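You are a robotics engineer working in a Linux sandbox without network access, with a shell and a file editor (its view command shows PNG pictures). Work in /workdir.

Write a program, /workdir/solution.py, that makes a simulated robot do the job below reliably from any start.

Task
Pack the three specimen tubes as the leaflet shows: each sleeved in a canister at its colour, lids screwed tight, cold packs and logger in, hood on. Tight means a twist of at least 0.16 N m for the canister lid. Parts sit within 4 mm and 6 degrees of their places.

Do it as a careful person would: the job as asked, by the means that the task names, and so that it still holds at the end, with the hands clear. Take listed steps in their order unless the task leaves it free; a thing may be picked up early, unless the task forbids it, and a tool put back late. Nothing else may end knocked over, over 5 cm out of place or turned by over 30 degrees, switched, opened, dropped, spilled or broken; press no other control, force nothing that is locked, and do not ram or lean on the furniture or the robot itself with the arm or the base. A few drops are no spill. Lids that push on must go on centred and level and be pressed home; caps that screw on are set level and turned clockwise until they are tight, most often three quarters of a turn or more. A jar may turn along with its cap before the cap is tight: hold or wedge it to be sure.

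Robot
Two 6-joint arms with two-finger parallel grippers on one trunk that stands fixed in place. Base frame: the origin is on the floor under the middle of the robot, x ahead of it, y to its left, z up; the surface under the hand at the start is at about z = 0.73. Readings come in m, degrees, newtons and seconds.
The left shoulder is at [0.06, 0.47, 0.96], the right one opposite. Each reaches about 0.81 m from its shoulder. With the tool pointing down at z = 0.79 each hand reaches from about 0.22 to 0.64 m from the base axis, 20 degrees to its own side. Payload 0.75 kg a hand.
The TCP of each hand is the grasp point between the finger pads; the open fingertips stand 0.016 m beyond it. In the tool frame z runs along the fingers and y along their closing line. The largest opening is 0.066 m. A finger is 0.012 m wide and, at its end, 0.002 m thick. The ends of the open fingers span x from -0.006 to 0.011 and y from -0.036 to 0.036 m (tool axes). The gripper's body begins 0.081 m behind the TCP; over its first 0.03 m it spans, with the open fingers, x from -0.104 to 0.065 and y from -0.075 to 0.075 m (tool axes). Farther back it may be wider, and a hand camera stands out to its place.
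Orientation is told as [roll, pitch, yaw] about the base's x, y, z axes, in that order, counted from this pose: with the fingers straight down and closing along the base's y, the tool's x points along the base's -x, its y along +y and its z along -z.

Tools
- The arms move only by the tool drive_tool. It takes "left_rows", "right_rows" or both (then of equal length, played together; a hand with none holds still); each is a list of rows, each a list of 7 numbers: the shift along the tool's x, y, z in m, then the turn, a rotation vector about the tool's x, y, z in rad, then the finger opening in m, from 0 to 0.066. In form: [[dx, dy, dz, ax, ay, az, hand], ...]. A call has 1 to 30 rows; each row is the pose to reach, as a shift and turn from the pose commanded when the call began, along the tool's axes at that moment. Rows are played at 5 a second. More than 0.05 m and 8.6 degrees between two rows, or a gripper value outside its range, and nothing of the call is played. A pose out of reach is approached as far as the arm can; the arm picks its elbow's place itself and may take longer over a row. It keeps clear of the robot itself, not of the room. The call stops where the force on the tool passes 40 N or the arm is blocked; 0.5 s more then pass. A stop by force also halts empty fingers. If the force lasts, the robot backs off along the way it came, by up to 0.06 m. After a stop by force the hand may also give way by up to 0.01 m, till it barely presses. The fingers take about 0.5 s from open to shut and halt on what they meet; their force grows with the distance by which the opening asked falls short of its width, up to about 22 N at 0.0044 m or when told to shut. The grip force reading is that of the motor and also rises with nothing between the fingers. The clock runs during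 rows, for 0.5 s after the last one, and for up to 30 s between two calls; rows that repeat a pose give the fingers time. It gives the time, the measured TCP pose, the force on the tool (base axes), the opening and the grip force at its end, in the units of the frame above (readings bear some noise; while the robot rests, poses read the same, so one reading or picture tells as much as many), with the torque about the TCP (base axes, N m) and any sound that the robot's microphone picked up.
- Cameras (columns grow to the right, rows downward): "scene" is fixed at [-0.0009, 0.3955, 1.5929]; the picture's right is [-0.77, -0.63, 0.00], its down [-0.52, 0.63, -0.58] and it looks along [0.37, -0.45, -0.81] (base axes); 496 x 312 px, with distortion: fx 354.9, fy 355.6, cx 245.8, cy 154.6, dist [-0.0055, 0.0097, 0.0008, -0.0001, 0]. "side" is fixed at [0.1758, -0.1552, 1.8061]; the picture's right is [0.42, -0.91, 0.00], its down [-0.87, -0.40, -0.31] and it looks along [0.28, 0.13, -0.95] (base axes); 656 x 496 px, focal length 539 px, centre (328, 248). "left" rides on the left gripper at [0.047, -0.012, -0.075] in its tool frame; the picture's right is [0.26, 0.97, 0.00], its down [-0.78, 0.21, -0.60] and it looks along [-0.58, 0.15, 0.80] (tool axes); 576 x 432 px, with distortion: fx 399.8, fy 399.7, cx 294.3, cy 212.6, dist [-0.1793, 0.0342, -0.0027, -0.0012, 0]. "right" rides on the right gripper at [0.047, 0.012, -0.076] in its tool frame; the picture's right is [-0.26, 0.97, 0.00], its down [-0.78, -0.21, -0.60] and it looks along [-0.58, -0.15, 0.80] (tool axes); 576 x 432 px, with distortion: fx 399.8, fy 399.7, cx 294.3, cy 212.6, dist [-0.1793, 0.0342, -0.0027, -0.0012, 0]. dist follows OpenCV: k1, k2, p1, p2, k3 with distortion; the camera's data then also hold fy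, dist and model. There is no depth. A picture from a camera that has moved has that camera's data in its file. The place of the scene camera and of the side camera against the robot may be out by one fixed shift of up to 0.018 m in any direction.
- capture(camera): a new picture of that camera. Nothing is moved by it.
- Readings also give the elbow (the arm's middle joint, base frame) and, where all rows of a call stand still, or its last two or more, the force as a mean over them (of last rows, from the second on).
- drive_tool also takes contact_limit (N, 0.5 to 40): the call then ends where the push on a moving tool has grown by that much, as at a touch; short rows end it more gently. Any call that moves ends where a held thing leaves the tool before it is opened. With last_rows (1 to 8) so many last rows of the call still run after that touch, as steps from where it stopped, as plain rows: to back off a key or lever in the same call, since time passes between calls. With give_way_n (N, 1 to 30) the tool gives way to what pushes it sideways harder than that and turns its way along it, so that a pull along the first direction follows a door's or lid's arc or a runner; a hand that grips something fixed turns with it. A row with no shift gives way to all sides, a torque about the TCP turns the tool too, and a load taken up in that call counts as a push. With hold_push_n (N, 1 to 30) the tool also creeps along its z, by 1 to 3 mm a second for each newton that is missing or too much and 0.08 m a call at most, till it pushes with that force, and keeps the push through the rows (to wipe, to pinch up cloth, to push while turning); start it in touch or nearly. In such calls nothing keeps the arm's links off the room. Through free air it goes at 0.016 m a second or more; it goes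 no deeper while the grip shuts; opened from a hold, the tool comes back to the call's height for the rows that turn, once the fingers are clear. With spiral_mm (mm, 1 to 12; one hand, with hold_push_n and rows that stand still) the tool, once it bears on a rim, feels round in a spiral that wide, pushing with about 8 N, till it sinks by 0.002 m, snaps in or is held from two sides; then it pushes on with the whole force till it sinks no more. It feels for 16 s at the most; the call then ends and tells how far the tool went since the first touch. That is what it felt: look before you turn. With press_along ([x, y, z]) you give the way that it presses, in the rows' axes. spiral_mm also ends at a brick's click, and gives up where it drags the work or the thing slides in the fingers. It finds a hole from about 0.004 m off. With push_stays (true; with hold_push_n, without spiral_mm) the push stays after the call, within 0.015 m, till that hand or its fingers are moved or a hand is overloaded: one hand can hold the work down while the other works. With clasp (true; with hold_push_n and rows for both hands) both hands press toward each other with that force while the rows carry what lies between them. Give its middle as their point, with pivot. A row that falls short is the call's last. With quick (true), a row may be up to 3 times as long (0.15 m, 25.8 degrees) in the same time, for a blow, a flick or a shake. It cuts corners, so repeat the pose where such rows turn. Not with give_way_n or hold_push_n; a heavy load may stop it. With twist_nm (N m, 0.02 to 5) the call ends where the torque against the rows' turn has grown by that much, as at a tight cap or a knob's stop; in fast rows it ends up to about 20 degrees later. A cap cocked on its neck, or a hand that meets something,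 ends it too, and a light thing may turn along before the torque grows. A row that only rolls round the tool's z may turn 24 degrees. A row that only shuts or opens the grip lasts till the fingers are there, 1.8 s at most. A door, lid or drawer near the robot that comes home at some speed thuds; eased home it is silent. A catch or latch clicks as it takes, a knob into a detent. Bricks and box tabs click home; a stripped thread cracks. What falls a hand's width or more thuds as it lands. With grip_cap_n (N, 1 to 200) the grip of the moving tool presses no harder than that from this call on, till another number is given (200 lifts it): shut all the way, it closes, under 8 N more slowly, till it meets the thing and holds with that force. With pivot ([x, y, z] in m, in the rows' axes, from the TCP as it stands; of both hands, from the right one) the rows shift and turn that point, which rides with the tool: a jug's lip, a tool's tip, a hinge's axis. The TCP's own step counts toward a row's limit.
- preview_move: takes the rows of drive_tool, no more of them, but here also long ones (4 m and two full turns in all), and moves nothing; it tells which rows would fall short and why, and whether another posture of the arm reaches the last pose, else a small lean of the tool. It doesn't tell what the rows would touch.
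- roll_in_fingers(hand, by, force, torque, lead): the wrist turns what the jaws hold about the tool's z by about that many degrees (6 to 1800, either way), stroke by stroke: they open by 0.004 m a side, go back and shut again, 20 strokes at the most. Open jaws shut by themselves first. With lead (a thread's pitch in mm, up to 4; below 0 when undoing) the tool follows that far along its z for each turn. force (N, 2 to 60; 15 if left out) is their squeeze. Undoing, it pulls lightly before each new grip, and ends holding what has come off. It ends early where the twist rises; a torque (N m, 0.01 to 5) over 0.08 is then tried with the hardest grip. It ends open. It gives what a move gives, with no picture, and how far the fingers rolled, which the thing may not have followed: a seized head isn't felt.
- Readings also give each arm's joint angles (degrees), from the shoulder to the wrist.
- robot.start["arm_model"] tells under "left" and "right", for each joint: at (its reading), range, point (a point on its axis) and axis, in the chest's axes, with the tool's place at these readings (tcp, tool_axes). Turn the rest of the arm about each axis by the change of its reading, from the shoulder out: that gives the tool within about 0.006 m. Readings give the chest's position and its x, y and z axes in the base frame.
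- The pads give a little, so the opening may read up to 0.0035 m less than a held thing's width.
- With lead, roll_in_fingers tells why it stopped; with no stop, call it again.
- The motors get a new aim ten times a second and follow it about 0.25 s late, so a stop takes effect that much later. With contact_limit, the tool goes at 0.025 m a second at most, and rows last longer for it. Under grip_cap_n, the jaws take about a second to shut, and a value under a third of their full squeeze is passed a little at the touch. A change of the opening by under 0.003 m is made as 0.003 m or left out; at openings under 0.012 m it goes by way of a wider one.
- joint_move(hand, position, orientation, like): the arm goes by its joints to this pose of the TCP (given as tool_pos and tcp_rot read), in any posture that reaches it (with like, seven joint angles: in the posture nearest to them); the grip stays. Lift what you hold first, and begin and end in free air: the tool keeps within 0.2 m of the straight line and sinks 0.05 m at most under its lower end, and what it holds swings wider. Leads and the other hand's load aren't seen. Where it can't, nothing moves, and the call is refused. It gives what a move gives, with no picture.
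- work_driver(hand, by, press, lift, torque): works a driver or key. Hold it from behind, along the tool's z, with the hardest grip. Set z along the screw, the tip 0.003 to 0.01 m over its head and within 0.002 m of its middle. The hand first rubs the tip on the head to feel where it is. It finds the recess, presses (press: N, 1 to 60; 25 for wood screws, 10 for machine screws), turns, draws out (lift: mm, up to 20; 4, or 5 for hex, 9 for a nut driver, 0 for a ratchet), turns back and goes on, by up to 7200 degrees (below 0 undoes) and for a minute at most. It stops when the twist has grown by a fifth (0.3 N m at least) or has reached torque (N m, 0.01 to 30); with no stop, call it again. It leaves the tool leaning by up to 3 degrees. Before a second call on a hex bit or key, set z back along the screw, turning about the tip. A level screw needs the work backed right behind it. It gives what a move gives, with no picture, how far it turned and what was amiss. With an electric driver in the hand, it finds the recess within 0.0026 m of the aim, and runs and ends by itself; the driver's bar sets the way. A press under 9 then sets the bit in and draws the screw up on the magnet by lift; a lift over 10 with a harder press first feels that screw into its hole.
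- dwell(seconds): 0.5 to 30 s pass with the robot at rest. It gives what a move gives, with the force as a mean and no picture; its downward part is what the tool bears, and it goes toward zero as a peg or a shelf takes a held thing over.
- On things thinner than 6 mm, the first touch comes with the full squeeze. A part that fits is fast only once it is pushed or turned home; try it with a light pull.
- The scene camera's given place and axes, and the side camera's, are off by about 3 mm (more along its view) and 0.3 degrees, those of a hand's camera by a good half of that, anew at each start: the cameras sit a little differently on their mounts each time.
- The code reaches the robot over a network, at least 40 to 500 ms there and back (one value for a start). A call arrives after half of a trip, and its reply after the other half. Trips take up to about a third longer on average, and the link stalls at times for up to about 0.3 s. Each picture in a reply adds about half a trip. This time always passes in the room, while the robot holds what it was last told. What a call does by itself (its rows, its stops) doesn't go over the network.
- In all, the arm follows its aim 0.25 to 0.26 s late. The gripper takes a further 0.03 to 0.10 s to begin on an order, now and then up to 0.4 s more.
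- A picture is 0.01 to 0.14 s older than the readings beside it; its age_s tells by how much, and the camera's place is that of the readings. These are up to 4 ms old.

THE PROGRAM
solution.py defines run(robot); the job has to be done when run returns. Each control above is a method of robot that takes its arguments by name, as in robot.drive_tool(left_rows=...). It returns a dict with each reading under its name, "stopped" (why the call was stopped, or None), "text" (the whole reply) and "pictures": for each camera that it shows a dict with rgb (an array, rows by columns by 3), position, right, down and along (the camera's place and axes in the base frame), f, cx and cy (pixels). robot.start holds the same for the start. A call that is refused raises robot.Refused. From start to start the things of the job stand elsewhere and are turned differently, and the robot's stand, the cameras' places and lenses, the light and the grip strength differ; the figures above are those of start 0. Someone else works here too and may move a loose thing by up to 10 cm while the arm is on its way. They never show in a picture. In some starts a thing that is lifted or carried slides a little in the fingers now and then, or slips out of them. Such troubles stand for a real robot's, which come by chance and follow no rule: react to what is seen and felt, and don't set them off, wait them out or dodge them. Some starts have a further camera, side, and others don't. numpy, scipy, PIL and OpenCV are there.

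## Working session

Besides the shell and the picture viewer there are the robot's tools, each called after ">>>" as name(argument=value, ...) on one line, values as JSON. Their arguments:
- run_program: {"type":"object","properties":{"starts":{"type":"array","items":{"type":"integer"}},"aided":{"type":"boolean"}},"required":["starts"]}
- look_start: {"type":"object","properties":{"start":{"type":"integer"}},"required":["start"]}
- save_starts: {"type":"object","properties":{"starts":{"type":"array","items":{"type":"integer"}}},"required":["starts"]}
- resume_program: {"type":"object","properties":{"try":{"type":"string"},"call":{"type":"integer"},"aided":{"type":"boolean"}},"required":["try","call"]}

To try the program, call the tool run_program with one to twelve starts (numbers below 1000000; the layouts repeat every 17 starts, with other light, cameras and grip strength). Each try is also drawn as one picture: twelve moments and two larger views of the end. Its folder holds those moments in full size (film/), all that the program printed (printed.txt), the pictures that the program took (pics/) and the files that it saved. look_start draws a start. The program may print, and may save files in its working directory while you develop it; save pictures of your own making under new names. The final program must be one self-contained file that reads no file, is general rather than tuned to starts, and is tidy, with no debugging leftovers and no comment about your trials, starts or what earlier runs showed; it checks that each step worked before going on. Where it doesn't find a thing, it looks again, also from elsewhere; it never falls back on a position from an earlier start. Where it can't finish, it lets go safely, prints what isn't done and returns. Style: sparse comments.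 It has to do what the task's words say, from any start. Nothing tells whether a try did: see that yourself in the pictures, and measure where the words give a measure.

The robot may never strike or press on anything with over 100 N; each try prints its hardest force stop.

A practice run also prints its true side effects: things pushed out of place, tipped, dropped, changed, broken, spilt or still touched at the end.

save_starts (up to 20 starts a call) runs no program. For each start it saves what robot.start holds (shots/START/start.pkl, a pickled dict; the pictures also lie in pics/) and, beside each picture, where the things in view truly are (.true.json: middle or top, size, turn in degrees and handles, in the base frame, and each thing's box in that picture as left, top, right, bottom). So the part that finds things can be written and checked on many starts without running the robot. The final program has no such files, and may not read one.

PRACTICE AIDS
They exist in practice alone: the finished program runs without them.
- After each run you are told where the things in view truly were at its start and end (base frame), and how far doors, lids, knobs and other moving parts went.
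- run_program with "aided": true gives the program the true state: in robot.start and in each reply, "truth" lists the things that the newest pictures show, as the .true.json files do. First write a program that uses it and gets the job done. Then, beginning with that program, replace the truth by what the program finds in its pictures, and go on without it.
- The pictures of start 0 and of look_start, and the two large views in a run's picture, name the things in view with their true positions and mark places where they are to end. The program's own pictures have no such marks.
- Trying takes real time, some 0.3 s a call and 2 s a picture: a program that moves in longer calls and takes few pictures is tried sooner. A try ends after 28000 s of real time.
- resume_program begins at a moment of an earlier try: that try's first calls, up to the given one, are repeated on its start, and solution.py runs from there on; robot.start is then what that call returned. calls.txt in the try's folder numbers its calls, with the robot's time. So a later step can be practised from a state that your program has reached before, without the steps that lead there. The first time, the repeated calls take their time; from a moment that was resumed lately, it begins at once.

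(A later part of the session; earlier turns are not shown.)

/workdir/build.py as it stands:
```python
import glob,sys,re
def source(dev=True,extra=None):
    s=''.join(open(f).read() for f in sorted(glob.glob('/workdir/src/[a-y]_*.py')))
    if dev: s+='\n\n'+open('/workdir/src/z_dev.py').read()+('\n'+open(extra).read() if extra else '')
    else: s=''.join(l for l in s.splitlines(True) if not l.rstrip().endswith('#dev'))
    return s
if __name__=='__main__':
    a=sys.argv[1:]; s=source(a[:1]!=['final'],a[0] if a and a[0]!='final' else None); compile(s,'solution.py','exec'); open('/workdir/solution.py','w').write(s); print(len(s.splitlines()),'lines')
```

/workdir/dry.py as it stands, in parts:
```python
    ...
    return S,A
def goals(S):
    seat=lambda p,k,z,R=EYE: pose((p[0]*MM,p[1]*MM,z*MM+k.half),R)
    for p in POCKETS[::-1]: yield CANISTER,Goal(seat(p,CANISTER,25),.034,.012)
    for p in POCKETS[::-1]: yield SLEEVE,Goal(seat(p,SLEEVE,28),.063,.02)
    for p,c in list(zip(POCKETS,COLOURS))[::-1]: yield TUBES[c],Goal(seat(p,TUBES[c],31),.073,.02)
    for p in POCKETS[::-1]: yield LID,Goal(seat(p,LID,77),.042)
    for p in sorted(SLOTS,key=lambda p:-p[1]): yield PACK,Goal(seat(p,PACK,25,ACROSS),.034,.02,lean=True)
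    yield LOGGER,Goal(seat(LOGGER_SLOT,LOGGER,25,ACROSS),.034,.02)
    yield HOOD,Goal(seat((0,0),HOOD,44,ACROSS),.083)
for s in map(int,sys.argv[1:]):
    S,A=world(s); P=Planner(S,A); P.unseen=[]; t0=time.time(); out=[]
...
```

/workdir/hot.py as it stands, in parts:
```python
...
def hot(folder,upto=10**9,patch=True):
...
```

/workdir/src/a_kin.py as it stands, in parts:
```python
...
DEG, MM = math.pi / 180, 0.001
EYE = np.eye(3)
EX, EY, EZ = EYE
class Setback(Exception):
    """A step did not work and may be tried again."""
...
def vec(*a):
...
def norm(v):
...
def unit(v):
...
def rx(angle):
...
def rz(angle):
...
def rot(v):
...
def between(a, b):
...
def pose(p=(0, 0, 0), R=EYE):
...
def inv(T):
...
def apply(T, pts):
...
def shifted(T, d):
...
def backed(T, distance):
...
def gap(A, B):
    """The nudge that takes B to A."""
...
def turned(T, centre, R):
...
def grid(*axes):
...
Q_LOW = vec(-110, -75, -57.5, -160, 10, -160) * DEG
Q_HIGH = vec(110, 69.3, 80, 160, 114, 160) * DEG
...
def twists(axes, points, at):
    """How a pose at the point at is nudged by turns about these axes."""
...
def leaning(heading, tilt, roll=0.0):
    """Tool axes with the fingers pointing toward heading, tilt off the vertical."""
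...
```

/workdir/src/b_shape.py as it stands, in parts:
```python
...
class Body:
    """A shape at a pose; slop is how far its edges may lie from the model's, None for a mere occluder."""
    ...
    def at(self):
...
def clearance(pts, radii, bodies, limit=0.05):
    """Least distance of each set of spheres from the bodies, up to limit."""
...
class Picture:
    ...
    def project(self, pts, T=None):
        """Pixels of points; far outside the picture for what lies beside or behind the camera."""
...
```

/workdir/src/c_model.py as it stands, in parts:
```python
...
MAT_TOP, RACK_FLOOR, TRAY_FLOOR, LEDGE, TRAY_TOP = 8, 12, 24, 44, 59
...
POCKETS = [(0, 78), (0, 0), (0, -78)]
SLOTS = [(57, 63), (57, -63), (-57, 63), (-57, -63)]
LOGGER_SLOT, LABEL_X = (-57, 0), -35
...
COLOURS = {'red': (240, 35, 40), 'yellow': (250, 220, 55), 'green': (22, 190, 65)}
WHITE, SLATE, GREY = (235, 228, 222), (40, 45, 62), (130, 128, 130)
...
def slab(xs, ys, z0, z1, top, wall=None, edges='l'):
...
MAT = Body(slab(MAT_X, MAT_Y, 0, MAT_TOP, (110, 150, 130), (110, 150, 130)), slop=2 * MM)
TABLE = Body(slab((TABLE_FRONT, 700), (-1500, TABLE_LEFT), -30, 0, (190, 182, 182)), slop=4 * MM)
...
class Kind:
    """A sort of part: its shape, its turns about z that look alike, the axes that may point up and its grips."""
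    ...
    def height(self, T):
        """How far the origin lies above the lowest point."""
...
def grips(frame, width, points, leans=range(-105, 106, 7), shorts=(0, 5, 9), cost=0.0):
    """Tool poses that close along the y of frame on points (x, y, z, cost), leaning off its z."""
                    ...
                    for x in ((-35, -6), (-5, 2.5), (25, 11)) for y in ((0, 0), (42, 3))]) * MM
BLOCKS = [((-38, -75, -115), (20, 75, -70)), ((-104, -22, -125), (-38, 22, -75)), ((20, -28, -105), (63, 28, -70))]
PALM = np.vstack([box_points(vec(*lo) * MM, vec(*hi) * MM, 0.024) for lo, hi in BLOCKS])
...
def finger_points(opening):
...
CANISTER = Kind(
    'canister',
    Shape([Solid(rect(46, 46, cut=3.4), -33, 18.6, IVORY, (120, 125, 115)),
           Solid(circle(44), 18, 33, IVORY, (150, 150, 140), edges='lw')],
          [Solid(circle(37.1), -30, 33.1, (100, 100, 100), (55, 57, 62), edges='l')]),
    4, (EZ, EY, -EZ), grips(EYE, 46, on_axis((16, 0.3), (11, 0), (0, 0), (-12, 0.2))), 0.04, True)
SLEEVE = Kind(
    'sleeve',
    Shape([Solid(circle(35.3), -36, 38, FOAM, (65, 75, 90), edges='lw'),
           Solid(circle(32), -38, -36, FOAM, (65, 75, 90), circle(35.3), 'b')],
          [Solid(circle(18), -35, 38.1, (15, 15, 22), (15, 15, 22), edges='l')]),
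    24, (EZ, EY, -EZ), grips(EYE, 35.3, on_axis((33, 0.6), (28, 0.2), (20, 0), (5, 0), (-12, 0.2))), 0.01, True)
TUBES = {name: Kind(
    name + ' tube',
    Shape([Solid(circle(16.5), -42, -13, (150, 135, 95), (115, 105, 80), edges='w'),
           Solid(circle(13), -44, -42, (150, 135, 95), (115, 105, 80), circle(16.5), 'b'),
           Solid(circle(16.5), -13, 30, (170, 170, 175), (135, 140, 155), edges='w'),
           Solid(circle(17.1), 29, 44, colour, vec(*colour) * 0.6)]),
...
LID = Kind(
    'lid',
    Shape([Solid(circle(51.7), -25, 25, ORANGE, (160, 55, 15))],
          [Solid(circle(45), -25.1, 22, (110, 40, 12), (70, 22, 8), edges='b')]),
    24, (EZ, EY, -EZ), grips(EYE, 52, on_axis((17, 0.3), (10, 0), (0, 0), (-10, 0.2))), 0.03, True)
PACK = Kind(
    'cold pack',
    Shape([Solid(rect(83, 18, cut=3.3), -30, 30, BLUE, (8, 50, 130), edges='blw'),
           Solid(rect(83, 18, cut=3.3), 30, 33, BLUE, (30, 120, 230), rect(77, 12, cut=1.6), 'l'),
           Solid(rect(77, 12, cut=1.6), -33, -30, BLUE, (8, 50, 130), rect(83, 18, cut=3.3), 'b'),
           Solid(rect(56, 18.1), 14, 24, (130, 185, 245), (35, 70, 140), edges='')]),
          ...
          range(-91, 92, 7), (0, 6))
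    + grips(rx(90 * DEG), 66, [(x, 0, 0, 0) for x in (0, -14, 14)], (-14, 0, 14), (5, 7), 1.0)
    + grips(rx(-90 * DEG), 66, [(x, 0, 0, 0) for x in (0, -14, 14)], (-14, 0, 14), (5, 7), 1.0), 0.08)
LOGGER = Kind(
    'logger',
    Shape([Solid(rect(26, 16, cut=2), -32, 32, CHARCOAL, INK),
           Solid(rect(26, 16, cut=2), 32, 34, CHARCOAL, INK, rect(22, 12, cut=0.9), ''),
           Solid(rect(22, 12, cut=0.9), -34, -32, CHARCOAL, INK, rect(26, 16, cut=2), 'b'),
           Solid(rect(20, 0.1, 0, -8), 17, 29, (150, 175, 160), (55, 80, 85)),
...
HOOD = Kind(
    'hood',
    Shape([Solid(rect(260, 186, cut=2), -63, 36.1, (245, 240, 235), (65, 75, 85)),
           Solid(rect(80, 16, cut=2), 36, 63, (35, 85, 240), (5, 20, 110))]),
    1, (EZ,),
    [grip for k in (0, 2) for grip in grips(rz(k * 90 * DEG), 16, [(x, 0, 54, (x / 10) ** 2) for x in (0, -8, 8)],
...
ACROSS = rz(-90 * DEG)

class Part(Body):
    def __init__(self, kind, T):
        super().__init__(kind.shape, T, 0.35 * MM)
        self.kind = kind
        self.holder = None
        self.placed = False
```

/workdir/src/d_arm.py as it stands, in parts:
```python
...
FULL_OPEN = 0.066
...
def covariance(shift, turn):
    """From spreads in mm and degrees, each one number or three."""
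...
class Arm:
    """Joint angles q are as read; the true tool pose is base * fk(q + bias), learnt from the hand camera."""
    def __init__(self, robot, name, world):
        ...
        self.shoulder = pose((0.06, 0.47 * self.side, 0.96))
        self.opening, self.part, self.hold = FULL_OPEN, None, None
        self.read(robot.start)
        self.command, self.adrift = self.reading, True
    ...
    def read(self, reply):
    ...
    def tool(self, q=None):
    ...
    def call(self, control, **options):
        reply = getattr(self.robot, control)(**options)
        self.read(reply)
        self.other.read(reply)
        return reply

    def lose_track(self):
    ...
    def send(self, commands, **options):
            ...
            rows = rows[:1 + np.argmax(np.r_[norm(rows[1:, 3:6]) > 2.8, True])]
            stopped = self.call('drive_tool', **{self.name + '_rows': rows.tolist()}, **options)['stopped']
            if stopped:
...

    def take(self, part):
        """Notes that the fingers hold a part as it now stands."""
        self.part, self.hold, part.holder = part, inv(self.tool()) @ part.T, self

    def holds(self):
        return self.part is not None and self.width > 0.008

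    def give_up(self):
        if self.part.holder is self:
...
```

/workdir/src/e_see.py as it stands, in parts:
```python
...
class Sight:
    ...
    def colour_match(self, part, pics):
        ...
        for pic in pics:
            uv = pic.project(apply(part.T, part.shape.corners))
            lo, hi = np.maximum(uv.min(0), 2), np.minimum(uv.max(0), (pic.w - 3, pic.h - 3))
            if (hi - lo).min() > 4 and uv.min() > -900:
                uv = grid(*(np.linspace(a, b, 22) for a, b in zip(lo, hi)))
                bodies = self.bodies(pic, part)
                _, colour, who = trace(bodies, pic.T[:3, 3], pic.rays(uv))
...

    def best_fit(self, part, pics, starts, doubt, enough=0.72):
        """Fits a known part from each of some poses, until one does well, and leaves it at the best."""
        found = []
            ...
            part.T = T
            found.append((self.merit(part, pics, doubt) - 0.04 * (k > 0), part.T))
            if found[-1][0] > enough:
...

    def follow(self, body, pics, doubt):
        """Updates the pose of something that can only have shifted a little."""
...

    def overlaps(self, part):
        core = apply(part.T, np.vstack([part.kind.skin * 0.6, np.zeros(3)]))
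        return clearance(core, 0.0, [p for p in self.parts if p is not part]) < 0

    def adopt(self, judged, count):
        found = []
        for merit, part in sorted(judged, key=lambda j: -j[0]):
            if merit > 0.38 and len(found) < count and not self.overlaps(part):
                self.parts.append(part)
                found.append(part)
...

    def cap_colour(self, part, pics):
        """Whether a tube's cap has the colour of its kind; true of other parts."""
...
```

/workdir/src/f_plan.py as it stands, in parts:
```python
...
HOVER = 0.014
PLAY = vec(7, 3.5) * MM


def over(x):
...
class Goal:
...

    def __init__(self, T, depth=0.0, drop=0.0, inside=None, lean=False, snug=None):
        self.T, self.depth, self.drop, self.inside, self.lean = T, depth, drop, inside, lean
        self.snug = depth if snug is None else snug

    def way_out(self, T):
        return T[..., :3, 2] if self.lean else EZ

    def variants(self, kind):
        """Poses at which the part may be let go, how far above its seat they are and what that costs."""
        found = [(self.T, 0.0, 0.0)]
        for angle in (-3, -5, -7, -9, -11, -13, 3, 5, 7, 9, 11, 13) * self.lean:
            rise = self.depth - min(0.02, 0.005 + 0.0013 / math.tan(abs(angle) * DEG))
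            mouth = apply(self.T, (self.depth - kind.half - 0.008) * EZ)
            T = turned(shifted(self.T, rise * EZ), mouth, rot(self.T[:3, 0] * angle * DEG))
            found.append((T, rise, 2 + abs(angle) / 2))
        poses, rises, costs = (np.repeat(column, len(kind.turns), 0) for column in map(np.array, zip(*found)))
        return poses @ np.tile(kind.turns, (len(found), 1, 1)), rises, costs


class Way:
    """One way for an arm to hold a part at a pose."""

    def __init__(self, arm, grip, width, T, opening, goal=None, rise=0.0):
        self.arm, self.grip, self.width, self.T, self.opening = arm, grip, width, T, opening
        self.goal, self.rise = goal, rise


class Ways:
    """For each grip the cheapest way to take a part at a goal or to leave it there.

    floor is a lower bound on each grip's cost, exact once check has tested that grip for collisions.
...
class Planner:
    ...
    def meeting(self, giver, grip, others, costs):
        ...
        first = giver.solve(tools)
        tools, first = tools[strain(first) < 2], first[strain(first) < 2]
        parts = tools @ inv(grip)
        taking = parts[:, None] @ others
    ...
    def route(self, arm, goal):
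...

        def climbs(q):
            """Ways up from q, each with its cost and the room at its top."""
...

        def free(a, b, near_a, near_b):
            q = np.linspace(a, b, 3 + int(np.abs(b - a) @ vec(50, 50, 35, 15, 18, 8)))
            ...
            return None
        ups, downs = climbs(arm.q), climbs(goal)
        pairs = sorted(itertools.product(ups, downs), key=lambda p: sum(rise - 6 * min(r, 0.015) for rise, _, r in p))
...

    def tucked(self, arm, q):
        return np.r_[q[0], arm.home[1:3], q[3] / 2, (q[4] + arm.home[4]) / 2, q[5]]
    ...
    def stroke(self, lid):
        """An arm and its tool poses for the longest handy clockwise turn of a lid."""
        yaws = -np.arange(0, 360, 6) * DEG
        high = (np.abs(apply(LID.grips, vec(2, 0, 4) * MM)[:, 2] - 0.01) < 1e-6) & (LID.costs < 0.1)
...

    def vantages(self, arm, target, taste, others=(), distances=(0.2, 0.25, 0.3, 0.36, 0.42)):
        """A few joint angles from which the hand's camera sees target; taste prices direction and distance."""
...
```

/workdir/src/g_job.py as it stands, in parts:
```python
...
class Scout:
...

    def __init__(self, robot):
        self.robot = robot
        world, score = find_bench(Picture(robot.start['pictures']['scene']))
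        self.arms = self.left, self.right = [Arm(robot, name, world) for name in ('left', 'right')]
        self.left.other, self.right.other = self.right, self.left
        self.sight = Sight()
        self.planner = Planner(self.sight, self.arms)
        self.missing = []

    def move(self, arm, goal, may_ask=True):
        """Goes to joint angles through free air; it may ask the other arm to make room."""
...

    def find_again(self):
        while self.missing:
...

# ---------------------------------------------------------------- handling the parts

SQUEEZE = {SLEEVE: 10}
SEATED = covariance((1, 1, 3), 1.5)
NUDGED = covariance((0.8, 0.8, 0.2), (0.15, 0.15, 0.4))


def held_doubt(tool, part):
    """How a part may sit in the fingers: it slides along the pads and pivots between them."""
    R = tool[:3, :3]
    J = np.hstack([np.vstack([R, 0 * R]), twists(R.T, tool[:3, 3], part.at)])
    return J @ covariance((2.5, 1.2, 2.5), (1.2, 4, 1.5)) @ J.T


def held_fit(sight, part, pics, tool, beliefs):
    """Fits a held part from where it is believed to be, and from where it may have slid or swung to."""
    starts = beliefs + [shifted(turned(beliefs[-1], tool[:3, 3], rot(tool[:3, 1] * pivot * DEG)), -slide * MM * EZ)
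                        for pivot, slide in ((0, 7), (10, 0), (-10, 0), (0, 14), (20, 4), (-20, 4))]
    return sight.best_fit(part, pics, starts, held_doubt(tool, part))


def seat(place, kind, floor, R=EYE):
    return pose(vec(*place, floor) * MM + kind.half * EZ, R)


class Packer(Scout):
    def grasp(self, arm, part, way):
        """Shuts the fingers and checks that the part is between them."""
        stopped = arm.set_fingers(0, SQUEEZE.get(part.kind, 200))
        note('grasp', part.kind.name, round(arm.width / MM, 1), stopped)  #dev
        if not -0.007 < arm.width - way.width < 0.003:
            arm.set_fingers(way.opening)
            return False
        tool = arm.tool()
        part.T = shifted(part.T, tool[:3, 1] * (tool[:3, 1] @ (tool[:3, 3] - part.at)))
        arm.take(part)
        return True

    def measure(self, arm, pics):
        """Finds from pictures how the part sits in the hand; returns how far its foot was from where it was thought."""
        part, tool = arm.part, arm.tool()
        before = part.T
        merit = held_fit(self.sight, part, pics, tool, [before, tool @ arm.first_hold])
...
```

View /workdir/v/a.png

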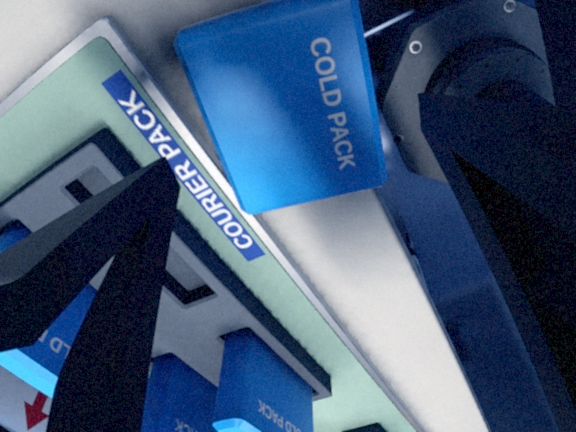

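```bash
cd /workdir && export OMP_NUM_THREADS=1
python - <<'E'
def sub(f,old,new,n=1):
    s=open('/workdir/src/'+f).read(); assert s.count(old)>=1,(f,old); open('/workdir/src/'+f,'w').write(s.replace(old,new))
def cut(f,a,b,new):
    s=open('/workdir/src/'+f).read(); i=s.index(a); j=s.index(b,i) if b else len(s); open('/workdir/src/'+f,'w').write(s[:i]+new+s[j:])
# model
cut('c_model.py',"    + grips(rx(90 * DEG), 66","LOGGER = Kind(","""    + [grip for a in (90, -90) for grip in grips(rx(a * DEG), 66, [(0, 0, 0, 0)], (-14, -7, 0, 7, 14), (11,), -1.5)],
    0.08)
""")
cut('c_model.py',"class Part(Body):",None,'''class Part(Body):
    """goal is where it is meant to go, and placed whether it sits there."""

    def __init__(self, kind, T):
        super().__init__(kind.shape, T, 0.35 * MM)
        self.kind = kind
        self.holder, self.goal, self.placed = None, None, False
''')
# sight
cut('e_see.py',"            uv = pic.project(apply(part.T, part.shape.corners))","                uv = grid(*(np.linspace(a, b, 22)","""            uv = pic.project(apply(part.T, part.shape.corners))
            uv = uv if uv.min() > -900 else np.array([(0, 0), (pic.w, pic.h)])
            lo, hi = np.maximum(uv.min(0), 2), np.minimum(uv.max(0), (pic.w - 3, pic.h - 3))
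            if (hi - lo).min() > 4:
""")
sub('e_see.py',"def best_fit(self, part, pics, starts, doubt, enough=0.72):","def best_fit(self, part, pics, starts, doubt, favour=0.04):")
sub('e_see.py','''        """Fits a known part from each of some poses, until one does well, and leaves it at the best."""''','''        """Fits a known part from each of some poses, until one does well; the first pose is favoured."""''')
cut('e_see.py',"            found.append((self.merit(part, pics, doubt) - 0.04","    def follow(","""            merit = self.merit(part, pics, doubt)
            found.append((merit + favour * (k == 0), merit, part.T, part.seen))
            if found[-1][0] > 0.76:
                break
        _, merit, part.T, part.seen = max(found, key=lambda f: f[0])
        return merit

""")
sub('e_see.py',"        return clearance(core, 0.0, [p for p in self.parts if p is not part]) < 0","        return clearance(core, 0.0, [p for p in self.parts if p is not part and p not in nest]) < 0")
sub('e_see.py',"    def overlaps(self, part):","    def overlaps(self, part, nest=()):")
sub('e_see.py',"    def adopt(self, judged, count):","    def adopt(self, judged, count, nest=()):")
sub('e_see.py',"not self.overlaps(part):\n                self.parts.append(part)","not self.overlaps(part, nest):\n                self.parts.append(part)")
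sub('e_see.py',"    def cap_colour(",'''    def hunt_below(self, lost, pics):
        """Adds a lost part again if it has dropped straight down, or into the place that it was meant for."""
        kind, found = lost.kind, []
        floor = lost.kind.height(lost.T) + MAT_TOP * MM
        starts = [pose(np.r_[lost.at[:2], z], lost.T[:3, :3]) for z in np.arange(floor, lost.at[2] + 0.006, 0.008)[:12]]
        nest = [p for p in self.parts if p.placed and p.kind is not kind]
        for T in starts + ([lost.goal.seated(lost)] if lost.goal else []):
            part = Part(kind, T)
            merit = self.merit(part, pics, LOOSE) * self.colour_match(part, pics) ** 0.35
            holders = self.fixtures + [p for p in self.parts if not p.holder]
            if clearance(apply(part.T, kind.skin), 0.0, holders) < 3 * MM:
                found.append((merit, part))
        note('below', kind.name, [round(m, 2) for m, _ in found])  #dev
        return self.adopt(found, 1, nest)

    def cap_colour(''')
# planner
cut('f_plan.py',"    def __init__(self, T, depth=0.0","    def way_out(",'''    def __init__(self, T, depth=0.0, drop=0.0, inside=None, lean=False, snug=None):
        self.T, self.depth, self.drop, self.inside, self.lean = T, depth, drop, inside, lean
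        self.snug = depth if snug is None else snug
        self.anchor = inside and inside.T

    def mouth(self, kind):
        return apply(self.T, (self.snug - kind.half) * EZ)

    def drift(self, kind):
        """How far the mouth of the hole has moved since the goal was set."""
        if not self.inside:
            return np.zeros(3)
        return (apply(self.inside.T @ inv(self.anchor), self.mouth(kind)) - self.mouth(kind)) * (1, 1, 0)

    def seated(self, part):
        """The seated pose that is nearest to the part's own."""
        poses = self.T @ part.kind.turns
        return shifted(poses[np.argmax(poses[:, :3, 0] @ part.T[:3, 0])], self.drift(part.kind))

    def offset(self, part):
        """How far a part is beside and above its seat, and its angle to it."""
        d = gap(part.T, self.seated(part))
        angle = between(part.T[:3, 2], EZ) if part.kind.round else norm(d[3:])
        return norm(d[:2]), d[2], angle

    def holds(self, part):
        beside, above, angle = self.offset(part)
        return beside < 4 * MM and abs(above) < 3 * MM and angle < 5.5 * DEG

''')
sub('f_plan.py',"        tools, first = tools[strain(first) < 2], first[strain(first) < 2]\n","        handy = np.maximum(strain(first), strain(giver.solve(backed(tools, 0.06)))) < 2\n        tools, first = tools[handy], first[handy]\n")
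cut('f_plan.py',"        def climbs(q):","        def free(a, b",'''        def exits(q, sideways):
            """Straight ways out from q, each with its cost and the room at its end."""
            here, start = room(q), arm.tool(q)
            ends = [(rise, self.raised(arm, q, rise)) for rise in (0.025, 0.05, 0.08, 0.12, 0.17, 0.23)]
            if sideways:
                ways = [-start[:3, 2], unit(EZ - start[:3, 2]), *unit(rz(np.arange(6) * 60 * DEG)[:, :, 0] + 0.3 * EZ)]
                ends += [(2 * length, shifted(start, length * way)) for way in ways for length in (0.05, 0.11)]
            found = [(0.0, q[None], here)]
            for cost, T in ends:
                rows = np.full((1, 6), np.nan) if T is None else arm.line(start, T, 0.02)
                rooms = room(rows) if not np.isnan(rows).any() else [-1]
                if min(rooms) > min(here - 0.002, 0.006):
                    found.append((cost, np.vstack([q, rows]), rooms[-1]))
            return found

''')
cut('f_plan.py',"        ups, downs = climbs(arm.q)","    def tucked(",'''        for sideways in (False, True):
            ups, downs = exits(arm.q, sideways), exits(goal, sideways)
            pairs = sorted(itertools.product(ups, downs), key=lambda p: sum(c - 6 * min(r, 0.015) for c, _, r in p))
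            for (_, up, a), (_, down, b) in pairs[:80]:
                if free(up[-1], down[-1], a, b):
                    return np.vstack([up[1:], arm.swing(up[-1], down[-1]), down[-2::-1]])
            vias = np.array([arm.home, self.tucked(arm, goal), self.tucked(arm, arm.q)])
            if sideways:
                scatter = np.random.default_rng(0).normal(0, 20 * DEG, (12, 1, 6))
                vias = np.clip((vias + scatter).reshape(-1, 6), Q_LOW + 0.1, Q_HIGH - 0.1)
            for via in vias[room(vias) > 0.02]:
                up = next((rows for _, rows, r in ups if free(rows[-1], via, r, 0.025)), None)
                down = up is not None and next((rows for _, rows, r in downs if free(via, rows[-1], 0.025, r)), False)
                if down is not False:
                    return np.vstack([up[1:], arm.swing(up[-1], via), arm.swing(via, down[-1]), down[-2::-1]])
        return None

''')
sub('f_plan.py',"    def vantages(",'''    def push(self, part):
        """An arm and a tool pose that sets its shut fingertips on top of a part."""
        top = part.at + part.T[:3, 2] * part.kind.half * np.sign(part.T[2, 2])
        R = leaning(*(grid(np.arange(-90, 91, 15), np.arange(0, 61, 10), np.arange(-90, 91, 30)) * DEG).T)
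        tools = pose(top - R @ FINGERTIP, R)
        found = []
        for arm in self.arms:
            q = arm.solve(shifted(tools[:, None], vec(-0.02, 0.03)[:, None] * EZ))
            cost = strain(q).max(1) + 2 * between(R[:, :, 2], -EZ) ** 2
            for k in np.argsort(cost)[:min(np.isfinite(cost).sum(), 60)]:
                if clearance(*arm.spheres(q[k], 0.0), self.obstacles(part), 0.01).min() > 3 * MM:
                    found.append((cost[k], arm, tools[k]))
                    break
        if not found:
            raise Setback(f'no room to press the {part.kind.name}')
        return min(found, key=lambda f: f[0])[1:]

    def vantages(''')
sub('c_model.py',"BLOCKS = [","FINGERTIP = vec(2.5, 0, 16) * MM\nBLOCKS = [")
# arm
sub('d_arm.py',"        self.opening, self.part, self.hold = FULL_OPEN, None, None\n","        self.opening, self.part, self.hold, self.first_hold = FULL_OPEN, None, None, None\n")
sub('d_arm.py','''        """Notes that the fingers hold a part as it now stands."""
        self.part, self.hold, part.holder = part, inv(self.tool()) @ part.T, self
''','''        """Notes that the fingers hold a part as it now stands."""
        self.hold = inv(self.tool()) @ part.T
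        self.first_hold = self.first_hold if self.part is part else self.hold
        self.part, part.holder = part, self
''')
sub('d_arm.py',"    def take(self, part):",'''    def trail(self, poses, step):
        """Goes through tool poses in straight lines, in one call."""
        path = np.vstack([self.line(A, B, step) for A, B in zip([self.tool()] + poses, poses)])
        if np.isnan(path).any():
            raise Setback(f'out of the {self.name} arm\\'s reach')
        return self.play(path)

    def take(self, part):''')
E
grep -n "def source" -A16 build.py
```

```text
2:def source(dev=True,extra=None):
3-    s=''.join(open(f).read() for f in sorted(glob.glob('/workdir/src/[a-y]_*.py')))
4-    if dev: s+='\n\n'+open('/workdir/src/z_dev.py').read()+('\n'+open(extra).read() if extra else '')
5-    else: s=''.join(l for l in s.splitlines(True) if not l.rstrip().endswith('#dev'))
6-    return s
7-if __name__=='__main__':
8-    a=sys.argv[1:]; s=source(a[:1]!=['final'],a[0] if a and a[0]!='final' else None); compile(s,'solution.py','exec'); open('/workdir/solution.py','w').write(s); print(len(s.splitlines()),'lines')
```

```bash
cd /workdir && export OMP_NUM_THREADS=1 && cat > ed.py <<'E'
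def sub(f,old,new):
    s=open('/workdir/src/'+f).read(); assert s.count(old)==1,(f,s.count(old),old); open('/workdir/src/'+f,'w').write(s.replace(old,new))
def cut(f,a,b,new):
    s=open('/workdir/src/'+f).read(); i=s.index(a); j=s.index(b,i) if b else len(s); open('/workdir/src/'+f,'w').write(s[:i]+new+s[j:])
E
python - <<'E'
from ed import *
cut('g_job.py',"    def __init__(self, robot):","    def move(",'''    def __init__(self, robot):
        world, score = find_bench(Picture(robot.start['pictures']['scene']))
        note('bench', show(world), round(score, 2))  #dev
        self.arms = self.left, self.right = [Arm(robot, name, world) for name in ('left', 'right')]
        self.left.other, self.right.other = self.right, self.left
        self.sight = Sight()
        self.planner = Planner(self.sight, self.arms)
        self.missing = []

''')
cut('g_job.py',"    def find_again(self):","# ---------------------------------------------------------------- handling",'''    def views_of(self, target):
        """Close pictures of a place from two directions."""
        arm = self.left if target[1] > 0 else self.right
        return [self.view(arm, target, from_direction(vec(0.15, y, -1), 0.25)) for y in (-0.35, 0.35)]

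    def find_again(self):
        """Looks for the lost parts: below where they were last, round about, and then everywhere."""
        while self.missing:
            lost = self.missing[0]
            box = np.clip(lost.at[:2] + [[-0.12], [0.12]], *ZONE)
            self.planner.unseen = [Body(slab(*(box.T / MM), 0, 100, SLATE))]
            try:
                if self.lack(lost.kind):
                    pics = self.views_of(np.r_[lost.at[:2], min(lost.at[2], ground(lost.at) + 0.03)])
                    self.sight.hunt_below(lost, pics)
                    self.search(box)
            finally:
                self.planner.unseen = []
            self.missing.pop(0)


''')
cut('g_job.py',"SQUEEZE = {","",'''SQUEEZE = {SLEEVE: 10}
SEATED = covariance((1, 1, 3), 1.5)
NUDGED = covariance((0.8, 0.8, 0.2), (0.15, 0.15, 0.4))
SLEEVE_SEAT, TUBE_SEAT, LID_SET, LID_TIGHT = 28, 34, 81.8, 76.5
THREAD_TURN, TWIST, LID_OPENING = 720 * DEG, 0.26, 0.062


def held_doubt(tool, part):
    """How a part may sit in the fingers: it slides along the pads and pivots between them."""
    R = tool[:3, :3]
    J = np.hstack([np.vstack([R, 0 * R]), twists(R.T, tool[:3, 3], part.at)])
    return J @ covariance((2.5, 1.2, 2.5), (1.2, 4, 1.5)) @ J.T


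def held_fit(sight, part, pics, tool, beliefs):
    """Fits a held part from where it is believed to be, and from where it may have slid or swung to."""
    starts = beliefs + [shifted(turned(beliefs[-1], tool[:3, 3], rot(tool[:3, 1] * pivot * DEG)), -slide * MM * EZ)
                        for pivot, slide in ((0, 7), (10, 0), (-10, 0), (0, 14), (20, 4), (-20, 4), (0, 21))]
    return sight.best_fit(part, pics, starts, held_doubt(tool, part), 0.04 if len(pics) > 1 else 0.15)


def seat(place, kind, floor, R=EYE):
    return pose(vec(*place, floor) * MM + kind.half * EZ, R)


class Handler(Scout):
    """Picks parts up, passes them on and puts them in."""

    def grasp(self, arm, part, way):
        """Shuts the fingers and checks that the part is between them."""
        arm.set_fingers(0, SQUEEZE.get(part.kind, 200))
        note('grasp', part.kind.name, round(arm.width / MM, 1))  #dev
        if not -0.007 < arm.width - way.width < 0.003:
            arm.set_fingers(way.opening)
            return False
        tool = arm.tool()
        part.T = shifted(part.T, tool[:3, 1] * (tool[:3, 1] @ (tool[:3, 3] - part.at)))
        arm.take(part)
        return True

    def measure(self, arm, pics):
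        """Finds from pictures how the part sits in the hand; returns how far its foot was from where it was thought."""
        part, tool = arm.part, arm.tool()
        before = part.T
        beliefs = [before] if arm.hold is arm.first_hold else [before, tool @ arm.first_hold]
        merit = held_fit(self.sight, part, pics, tool, beliefs)
        note('measure', part.kind.name, len(pics), round(merit, 2), part.seen, mmdeg(gap(part.T, before)), show(part.T))  #dev
        if merit < (0.2 if len(pics) > 1 else 0.45):
            part.T = before
        arm.take(part)
        return norm(apply(part.T - before, -part.kind.half * EZ))

    def straddle(self, arm, T):
        """Comes down round a part as wide as the fingers open: one goes first and pushes it clear of the other."""
        outward = T[:3, 1] * np.sign(T[:3, 1] @ (T[:3, 3] * (3, 1, 0)))
        tip = apply(T, FINGERTIP) + FULL_OPEN / 2 * outward
        rolled = shifted(turned(T, tip, rot(unit(np.cross(EZ, outward)) * 10 * DEG)), 0.002 * EZ)
        poses = [shifted(rolled, d) for d in (0.005 * outward + 0.018 * EZ, 0.005 * outward, -0.0015 * outward)]
        check(arm.trail(poses + [shifted(T, -0.004 * outward)], 0.005))

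    def pick(self, part, way):
        arm, planned = way.arm, part.T
        arm.opening = way.opening
        back = self.planner.way_back(arm, way.T @ way.grip, way.opening, part)
        self.move(arm, arm.solve(back))
        pic = self.sight.look(arm)
        merit = self.sight.merit(part, [pic], covariance((3, 3, 1), (1, 1, 4)))
        note('pick', part.kind.name, arm.name, round(merit, 2), part.seen, mmdeg(gap(part.T, planned)), show(part.T), 'tilt', round(between((way.T @ way.grip)[:3, 2], -EZ) / DEG))  #dev
        if merit < 0.25:
            part.T = planned
            self.lose(part)
            raise Setback(f'the {part.kind.name} is no longer where it was')
        for other in self.sight.gone(pic):
            self.lose(other)
        if self.missing:
            raise Setback('something has been moved')
        T = part.T @ inv(planned) @ way.T @ way.grip
        if way.width < FULL_OPEN - 0.003:
            check(arm.glide(T, 0.01, free=True))
        else:
            self.straddle(arm, T)
        note('at grip', mmdeg(gap(arm.tool(), T)), arm.force)  #dev
        if not self.grasp(arm, part, way):
            self.lose(part)
            arm.glide(back)
            raise Setback(f'missed the {part.kind.name}')
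        check(arm.glide(shifted(arm.tool(), (way.goal.depth + HOVER) * EZ), 0.01))
        self.measure(arm, [self.sight.look(arm)])

    def hand_over(self, part, way):
        giver, taker = way.arm.other, way.arm
        self.move(giver, giver.solve(way.T @ inv(giver.hold)))
        taker.opening = way.opening
        self.move(taker, taker.solve(backed(part.T @ way.grip, 0.06)))
        self.measure(giver, [self.sight.look(taker), self.sight.look(giver)])
        back = taker.tool()
        check(taker.glide(part.T @ way.grip, 0.008, free=True))
        if not self.grasp(taker, part, way):
            taker.glide(back)
            raise Setback(f'missed the {part.kind.name} in the other hand')
        giver.give_up()
        giver.set_fingers(giver.width + 0.014)
        start = giver.tool()
        for length in (0.06, 0.075, 0.09):
            check(giver.glide(backed(start, length)))
            room = clearance(apply(giver.tool(), finger_points(giver.width)), 0.0, [part])
            note('  gave', round(room / MM), giver.force)  #dev
            if room > 0.006:
                break
        self.measure(taker, [self.sight.look(taker), self.sight.look(giver)])

    def post_watcher(self, arm, target, postures):
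        """Brings the other hand's camera to where it sees target from the side; False if it can't get there."""
        closing = unit(arm.tool()[:3, 1] * (1, 1, 0))
        watcher, distance = arm.other, 0.14 + 1.3 * arm.part.shape.radius

        def taste(views, far, q):
            across = 1 - (unit(views * (1, 1, 0)) @ closing) ** 2
            return 8 * (between(views, -EZ) - 55 * DEG) ** 2 + 1.2 * across + ((far - distance) / 0.1) ** 2

        watcher.opening = FULL_OPEN
        bodies = [body for q in postures for body in arm.bodies(q)]
        for q in self.planner.vantages(watcher, target, taste, bodies):
            if q is watcher.q or self.planner.route(watcher, q) is not None:
                self.move(watcher, q, False)
                return True
        return False

    def put(self, part, way):
        """Lowers the part into its place under the eyes of both hands, and lets go."""
        arm, goal, kind = way.arm, way.goal, part.kind

        def tool_at(height, aside=0):
            """The tool's pose with the part so high above its seat."""
            shift = (height - way.rise) * goal.way_out(way.T) + goal.drift(kind) + aside
            return shifted(way.T, shift) @ inv(arm.hold)

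        def sinks(height, aside=0):
            stopped = arm.glide(tool_at(height, aside), 0.005)
            short = arm.miss(tool_at(height, aside), apply(arm.hold, -kind.half * EZ))
            note('  down to', round(height / MM), 'miss', short / MM, arm.force, stopped)  #dev
            if stopped and 'left the tool' in stopped:
                raise Setback(stopped)
            return not stopped and short[2] > -0.006

        def enters(aside):
            check(arm.settle(tool_at(goal.snug + 0.006, aside), apply(arm.hold, -kind.half * EZ)))
            return sinks(max(way.rise, goal.snug - 0.013), aside)

        hover = goal.depth + HOVER
        self.move(arm, arm.solve(tool_at(hover)))
        postures = [arm.q, arm.solve(tool_at(way.rise)), arm.solve(backed(tool_at(way.rise), 0.04))]
        watched = goal.inside is not None and self.post_watcher(arm, goal.mouth(kind) + 0.015 * EZ, postures)
        eyes = [arm, arm.other] if watched else [arm]
        note('put', kind.name, arm.name, len(eyes), show(way.T), 'rise', round(way.rise / MM), 'tilt', round(between(tool_at(0)[:3, 2], -EZ) / DEG))  #dev
        for attempt in range(3):
            for _ in range(3):
                pics = [self.sight.look(eye) for eye in eyes]
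                if goal.inside:
                    self.sight.follow(goal.inside, pics, NUDGED)
                    note('  inside', show(goal.inside.T))  #dev
                if self.measure(arm, pics) < 0.003:
                    break
                check(arm.glide(tool_at(hover), free=True))
            around = 0.0018 * rz((np.arange(4) * 90 + 45 * attempt) * DEG)[:, :, 0]
            if any(enters(aside) for aside in [0, *around[:4 * attempt]]):
                if way.rise >= goal.snug - 0.013 or sinks(way.rise):
                    break
            check(arm.glide(tool_at(hover)))
            arm.regain_track()
        else:
            raise Setback(f'the {kind.name} does not go in')
        part.goal = goal
        self.let_go(arm, way.opening)
        self.locate(part, [self.sight.look(eye) for eye in eyes], way.rise)

    def let_go(self, arm, opening):
        part = arm.part
        arm.set_fingers(opening)
        arm.give_up()
        check(arm.glide(self.planner.way_back(arm, arm.tool(), opening, part)))

    def locate(self, part, pics, highest):
        """Finds a part that was left at its goal, or up to some height above it."""
        left, seated = part.T, part.goal.seated(part)
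        starts = [shifted(seated, height * EZ) for height in np.arange(0, highest + 0.012, 0.007)] + [left]
        merit = self.sight.best_fit(part, pics, starts, SEATED)
        note('left', part.kind.name, round(merit, 2), part.seen, mmdeg(gap(part.T, seated)))  #dev
        if merit < 0.4 or not part.goal.holds(part):
            merit = self.sight.best_fit(part, pics + self.views_of(part.at), starts, SEATED)
            note('left again', part.kind.name, round(merit, 2), part.seen, mmdeg(gap(part.T, seated)))  #dev
        if merit < 0.27:
            part.T = left
            self.lose(part)
            raise Setback(f'the {part.kind.name} is not where it was left')

    def press(self, part):
        """Pushes a part that stands proud of its seat down with the shut fingertips."""
        arm, T = self.planner.push(part)
        above = shifted(T, 0.03 * EZ)
        arm.opening = 0.0
        self.move(arm, arm.solve(above))
        travel = part.goal.offset(part)[1]
        arm.glide(shifted(T, -(travel + 0.015) * EZ), 0.006)
        note('press', part.kind.name, round(travel / MM), arm.miss(T, FINGERTIP) / MM, arm.force)  #dev
        check(arm.glide(above))
        self.locate(part, self.views_of(part.at), travel)

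    def recover(self):
        """After a setback: notes what has left the fingers, and lifts the hands clear."""
        for arm in self.arms:
            part = arm.part
            if part:
                arm.set_fingers(0, SQUEEZE.get(part.kind, 200))
                if arm.width < 0.008:
                    arm.give_up()
                    self.lose(part)
            if arm.adrift:
                T = self.planner.raised(arm, arm.q, 0.05)
                if T is not None:
                    arm.glide(T)

    def persist(self, action, *args, tries=8):
        """Repeats an action until it gives a result; gives up after so many setbacks."""
        for _ in range(4 * tries):
            try:
                self.find_again()
                result = action(*args)
                if result:
                    return result
            except Setback as setback:
                note('SETBACK', setback)  #dev
                tries -= 1
                self.recover()
                if not tries:
                    raise
        raise Setback('no progress')

    def bring(self, kind, goal, rank=lambda part: abs(part.at[1]), tries=8):
        """Takes a loose part of a kind to a goal, and returns it once it sits there."""
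        barred, pressed, chosen = [], [], []

        def advance():
            loose = sorted((p for p in self.sight.parts if p.kind is kind and not p.placed),
                           key=lambda p: (not p.holder, norm((p.at - goal.T[:3, 3])[:2]) > 0.06, p not in chosen, rank(p)))
            if not loose:
                self.search(ZONE)
                raise Setback(f'no {kind.name} is to be seen')
            part = loose[0]
            if not part.holder:
                beside, above, _ = goal.offset(part)
                if goal.holds(part):
                    part.goal, part.placed = goal, True
                    return part
                if beside < 0.008 and 0 < above < goal.snug - 0.004 and not kind.stands and len(pressed) < 2:
                    part.goal = goal
                    pressed.append(part)
                    return self.press(part)
            for part in loose[:1] if part.holder else loose:
                plan = self.planner.plan(part, goal, barred)
                if plan.take:
                    chosen[:] = [part]
                    return self.carry_out(part, plan, barred)
            if part.holder:
                self.set_down(part.holder)
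            raise Setback(f'no {kind.name} can be brought')

        return self.persist(advance, tries=tries)

    def carry_out(self, part, plan, barred):
        """Does the next stage of a plan; a grip that fails is added to barred."""
        note('plan', part.kind.name, round(plan.cost, 1), 'held' * bool(part.holder), 'meet' if plan.meet else 'goal' if plan.leave.goal.inside else 'spot')  #dev
        try:
            if not part.holder:
                self.pick(part, plan.take)
            elif plan.meet:
                self.hand_over(part, plan.meet)
            else:
                self.put(part, plan.leave)
        except Setback:
            barred.append(plan.take)
            raise

    def set_down(self, arm):
        """Lowers what a hand holds onto the freest place that it reaches, whichever way up it is, and lets go."""
        part = arm.part
        T = self.planner.lay_down(arm)
        self.move(arm, arm.solve(shifted(T, 0.03 * EZ)))
        arm.glide(T, 0.006)
        self.let_go(arm, min(arm.width + 0.014, FULL_OPEN))
        self.lose(part)


# ---------------------------------------------------------------- the job

class Packer(Handler):
    def turn(self, lid, angle, squeeze):
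        """Turns a lid clockwise by an angle, or back if that is negative; returns the turn and if it met resistance."""
        arm, tools = self.planner.stroke(lid)
        tools = tools[:int(abs(angle) / STROKE_STEP) + 2][::1 if angle > 0 else -1]
        arm.opening = LID_OPENING
        self.move(arm, arm.solve(shifted(tools[0], 0.035 * EZ)))
        planned = lid.at
        self.sight.follow(lid, [self.sight.look(arm)], SEATED)
        tools = shifted(tools, (lid.at - planned) * (1, 1, 0))
        forth, back = arm.solve(shifted(tools, -0.004 * np.sign(angle) * EZ)), arm.solve(tools[::-1])
        reached = ~np.isnan(forth + back[::-1]).any(1)
        check(arm.settle(tools[reached][0]))
        done, stopped = 0.0, None
        while not stopped and done < abs(angle):
            if done:
                check(arm.play(back[reached[::-1]]))
            arm.set_fingers(0, squeeze)
            start = arm.tool()
            if abs(arm.width - 0.051) > 0.005:
                stopped = 'missed the lid'
            else:
                stopped = arm.play(forth[reached], twist_nm=TWIST if angle > 0 else 2 * TWIST)
            done += max(abs(gap(arm.tool(), start)[5]), DEG)
            note('stroke', arm.name, 'tilt', round(between(start[:3, 2], -EZ) / DEG), round(done / DEG), round(arm.width / MM, 1), mmdeg(gap(arm.tool(), start))[:3], arm.moment, stopped)  #dev
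            arm.set_fingers(LID_OPENING)
        check(arm.glide(shifted(arm.tool(), 0.04 * EZ)))
        self.sight.best_fit(lid, [self.sight.look(arm)], [shifted(lid.T, -k * MM * EZ) for k in (0, 3, 6)], SEATED, 0)
        note('lid', show(lid.T))  #dev
        if stopped and 'torque' not in stopped:
            raise Setback(stopped)
        return done, bool(stopped)

    def close(self, canister):
        """Sets a lid on a canister and screws it down until it withstands the twist with the hardest grip."""
        goal = Goal(seat(canister.at[:2] / MM, LID, LID_SET), 0.042, 0.0, canister, snug=0.009)
        for _ in range(3):
            lid, total = self.bring(LID, goal), 0.0
            for _ in range(8):
                down = lid.at[2] - LID.half < (LID_TIGHT + 2) * MM
                angle, squeeze = (36 * DEG, 200) if down else (max(THREAD_TURN - total, 0) + 60 * DEG, 14)
                done, firm = self.persist(self.turn, lid, angle, squeeze, tries=3)
                total += done
                if firm and done < 30 * DEG:
                    break
            if down and firm:
                return
            self.persist(self.turn, lid, -min(total, THREAD_TURN) - 60 * DEG, 200, tries=3)
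            lid.placed = False
            self.persist(self.take_off, lid)
        raise Setback('the lid does not screw down')

    def take_off(self, lid):
        plan = self.planner.plan(lid, lid.goal)
        if not plan.take:
            raise Setback('the lid cannot be taken off')
        self.pick(lid, plan.take)
        return True

    def steps(self):
        """Does the steps of the leaflet; yields the name of each before it is begun."""
        yield 'finding the parts'
        labels, tray = self.persist(self.survey, tries=3), self.sight.tray
        pockets = list(zip(POCKETS, labels))[::-1]
        yield 'canisters in the pockets'
        canisters = [self.bring(CANISTER, Goal(seat(place, CANISTER, TRAY_FLOOR), 0.035, 0.012, tray))
                     for place, _ in pockets]
        yield 'sleeves in the canisters'
        sleeves = [self.bring(SLEEVE, Goal(seat(c.at[:2] / MM, SLEEVE, SLEEVE_SEAT), 0.063, 0.02, c)) for c in canisters]
        yield 'tubes in the sleeves'
        for sleeve, (_, colour) in zip(sleeves, pockets):
            self.bring(TUBES[colour], Goal(seat(sleeve.at[:2] / MM, TUBES[colour], TUBE_SEAT), 0.07, 0.02, sleeve))
        yield 'lids screwed tight'
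        for canister in canisters:
            self.close(canister)
        yield 'cold packs in'
        for place in sorted(SLOTS, key=lambda p: (-p[1], -p[0])):
            self.bring(PACK, Goal(seat(place, PACK, TRAY_FLOOR, ACROSS), 0.035, 0.02, tray, lean=True),
                       lambda part: abs(part.T[2, 2]) > 0.5)
        yield 'logger in'
        self.bring(LOGGER, Goal(seat(LOGGER_SLOT, LOGGER, TRAY_FLOOR, ACROSS), 0.035, 0.02, tray))
        yield 'hood on'
        self.bring(HOOD, Goal(seat((0, 0), HOOD, LEDGE, ACROSS.T), 0.09, 0.0, tray, snug=0.015))

    def withdraw(self, arm):
        if arm.part:
            self.set_down(arm)
        self.missing = []
        self.park(arm)
        return True


STEPS = ['finding the parts', 'canisters in the pockets', 'sleeves in the canisters', 'tubes in the sleeves',
         'lids screwed tight', 'cold packs in', 'logger in', 'hood on']


def run(robot):
    packer, step = Packer(robot), STEPS[0]
    try:
        for step in packer.steps():
            note('STEP', step)  #dev
        print('Packed: all steps are done.')
    except Setback as setback:
        print(f'Stopped ({setback}). Not done: {", ".join(STEPS[STEPS.index(step):])}.')
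    packer.missing = []
    for arm in packer.arms:
        try:
            packer.persist(packer.withdraw, arm, tries=2)
        except Setback as setback:
            print(f'The {arm.name} arm stays where it is: {setback}.')
''')
sub('f_plan.py',"yaws = -np.arange(0, 360, 6) * DEG","yaws = -np.arange(0, 2 * math.pi - 1e-6, STROKE_STEP)")
sub('f_plan.py',"PLAY = vec(7, 3.5) * MM\n","PLAY = vec(7, 3.5) * MM\nSTROKE_STEP = 6 * DEG\n")
sub('f_plan.py',"    def push(self, part):",'''    def lay_down(self, arm):
        """A tool pose at which what the arm holds rests on a free place, turned about the vertical at most."""
        part = arm.part
        xy = grid(np.arange(-0.18, 0.11, 0.02), np.arange(-0.4, 0.41, 0.02))
        places = np.c_[xy, np.full(len(xy), MAT_TOP * MM + part.kind.height(part.T))]
        poses = pose(places[:, None], rz(np.arange(0, 360, 30) * DEG) @ part.T[:3, :3]).reshape(-1, 4, 4)
        tools = poses @ inv(arm.hold)
        q = arm.solve(tools)
        cost = np.maximum(strain(q), strain(arm.solve(shifted(tools, 0.03 * EZ))))
        fine = np.flatnonzero(cost < 4)
        room = np.minimum(clearance(apply(poses[fine], part.kind.skin), 0.0, self.obstacles(part, MAT, TABLE)),
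                          3 * clearance(*arm.spheres(q[fine], min(arm.width + 0.014, FULL_OPEN)), self.obstacles(part)))
        if not np.any(room > 0.004):
            raise Setback(f'no room to set the {part.kind.name} down')
        return tools[fine[np.argmax(room - 0.003 * cost[fine])]]

    def push(self, part):''')
cut('d_arm.py',"    def holds(self):","    def give_up(","")
sub('d_arm.py','''        stopped = self.call('drive_tool', **{self.name + '_rows': rows.tolist()}, **options)['stopped']''','''        stopped = self.call('drive_tool', **{self.name + '_rows': rows.tolist()}, **options)['stopped']''')
cut('d_arm.py',"        reply = getattr(self.robot, control)","        self.read(reply)",'''        try:
            reply = getattr(self.robot, control)(**options)
        except self.robot.Refused as refusal:
            raise Setback(f'{control} was refused: {refusal}') from refusal
''')
E
python build.py && python - <<'E'
import re
s=open('/workdir/dry.py').read()
i=s.index('def goals'); j=s.index('for s in map')
s=s[:i]+'''def goals(S):
    t=S.tray
    for p in POCKETS[::-1]: yield CANISTER,Goal(seat(p,CANISTER,24),.035,.012,t)
    for p in POCKETS[::-1]: yield SLEEVE,Goal(seat(p,SLEEVE,28),.063,.02,t)
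    for p,c in list(zip(POCKETS,COLOURS))[::-1]: yield TUBES[c],Goal(seat(p,TUBES[c],34),.07,.02,t)
    for p in POCKETS[::-1]: yield LID,Goal(seat(p,LID,77),.047,0,t)
    for p in sorted(SLOTS,key=lambda p:(-p[1],-p[0])): yield PACK,Goal(seat(p,PACK,24,ACROSS),.035,.02,t,lean=True)
    yield LOGGER,Goal(seat(LOGGER_SLOT,LOGGER,24,ACROSS),.035,.02,t)
    yield HOOD,Goal(seat((0,0),HOOD,44,ACROSS),.09,0,t)
'''+s[j:]
s=s.replace("for s in map(int,sys.argv[1:]):","for s in map(int,sys.argv[1:]) if __name__=='__main__' else ():")
open('/workdir/dry.py','w').write(s)
E
(python dry.py 15 > a.txt & python dry.py 16 11 > b.txt; wait; cat a.txt b.txt)
```

```text
2358 lines
15 49s can [3.6]L0>L0(-160,25)R14>R14+3; can [4.9]L0>L0(-160,25)R35>R35+8; can [2.3]L27>L27+8; sle [4.3]L7>L7(-160,25)R14>R14+16 9s; sle [2.8]L35>L35+16; sle [1.9]L21>L21+16; gre [4.2]L56>L56+4 4s; yel [2.1]L42>L42+7; red [1.4]L27>L27+7; lid [3.3]R49>R49; lid [2.0]L35>L35; lid [1.0]L21>L21; col [9.5]R0~L63>L56+14/3 7s; col [5.1]R35>R35+19 14s; col FAIL; col [4.4]R7>R7+19 4s; log [3.1]R21>R21+19; hoo [3.1]R54>R54
16 71s can [3.6]L0>L0(-160,25)R14>R14+3; can [4.9]L0>L0(-160,25)R35>R35+8; can [2.3]L21>L21+8; sle [4.3]L7>L7(-160,25)R14>R14+16 9s; sle [2.7]L35>L35+16; sle [1.9]L21>L21+16; gre [4.2]L56>L56+4 4s; yel [2.1]L42>L42+7; red [1.4]L27>L27+7; lid [3.3]R49>R49; lid [2.0]L35>L35; lid [0.7]L21>L21; col [9.2]R14~L71>L56+14/3 7s; col [6.3]R14~L71>L56 31s; col FAIL 8s; col [4.4]R7>R7+19 4s; log [3.1]R21>R21+19; hoo [3.1]R54>R54
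11 64s can [3.8]L0>L0(-160,70)R7>R7+3; can [3.9]L0>L0(-160,70)R21>R21+8; can [3.4]L42>L42+8; sle [4.1]L7>L7(-160,70)R7>R7+16 14s; sle [3.8]L49>L49+16 3s; sle [2.6]L35>L35+11; gre [6.2]L56~R85>R27+4 29s; yel [2.8]L49>L49+7; red [1.7]L35>L35+7; lid [0.8]R35>R35; lid [3.0]L49>L49; lid [2.0]L42>L42; col [14.0]R7~L63>L56+21/8; col [4.8]R21>R21+19 4s; col [7.1]R27>R27+16; col [3.1]R7>R7+19 5s; log [2.4]R7>R7+16; hoo [2.1]R42>R42
```

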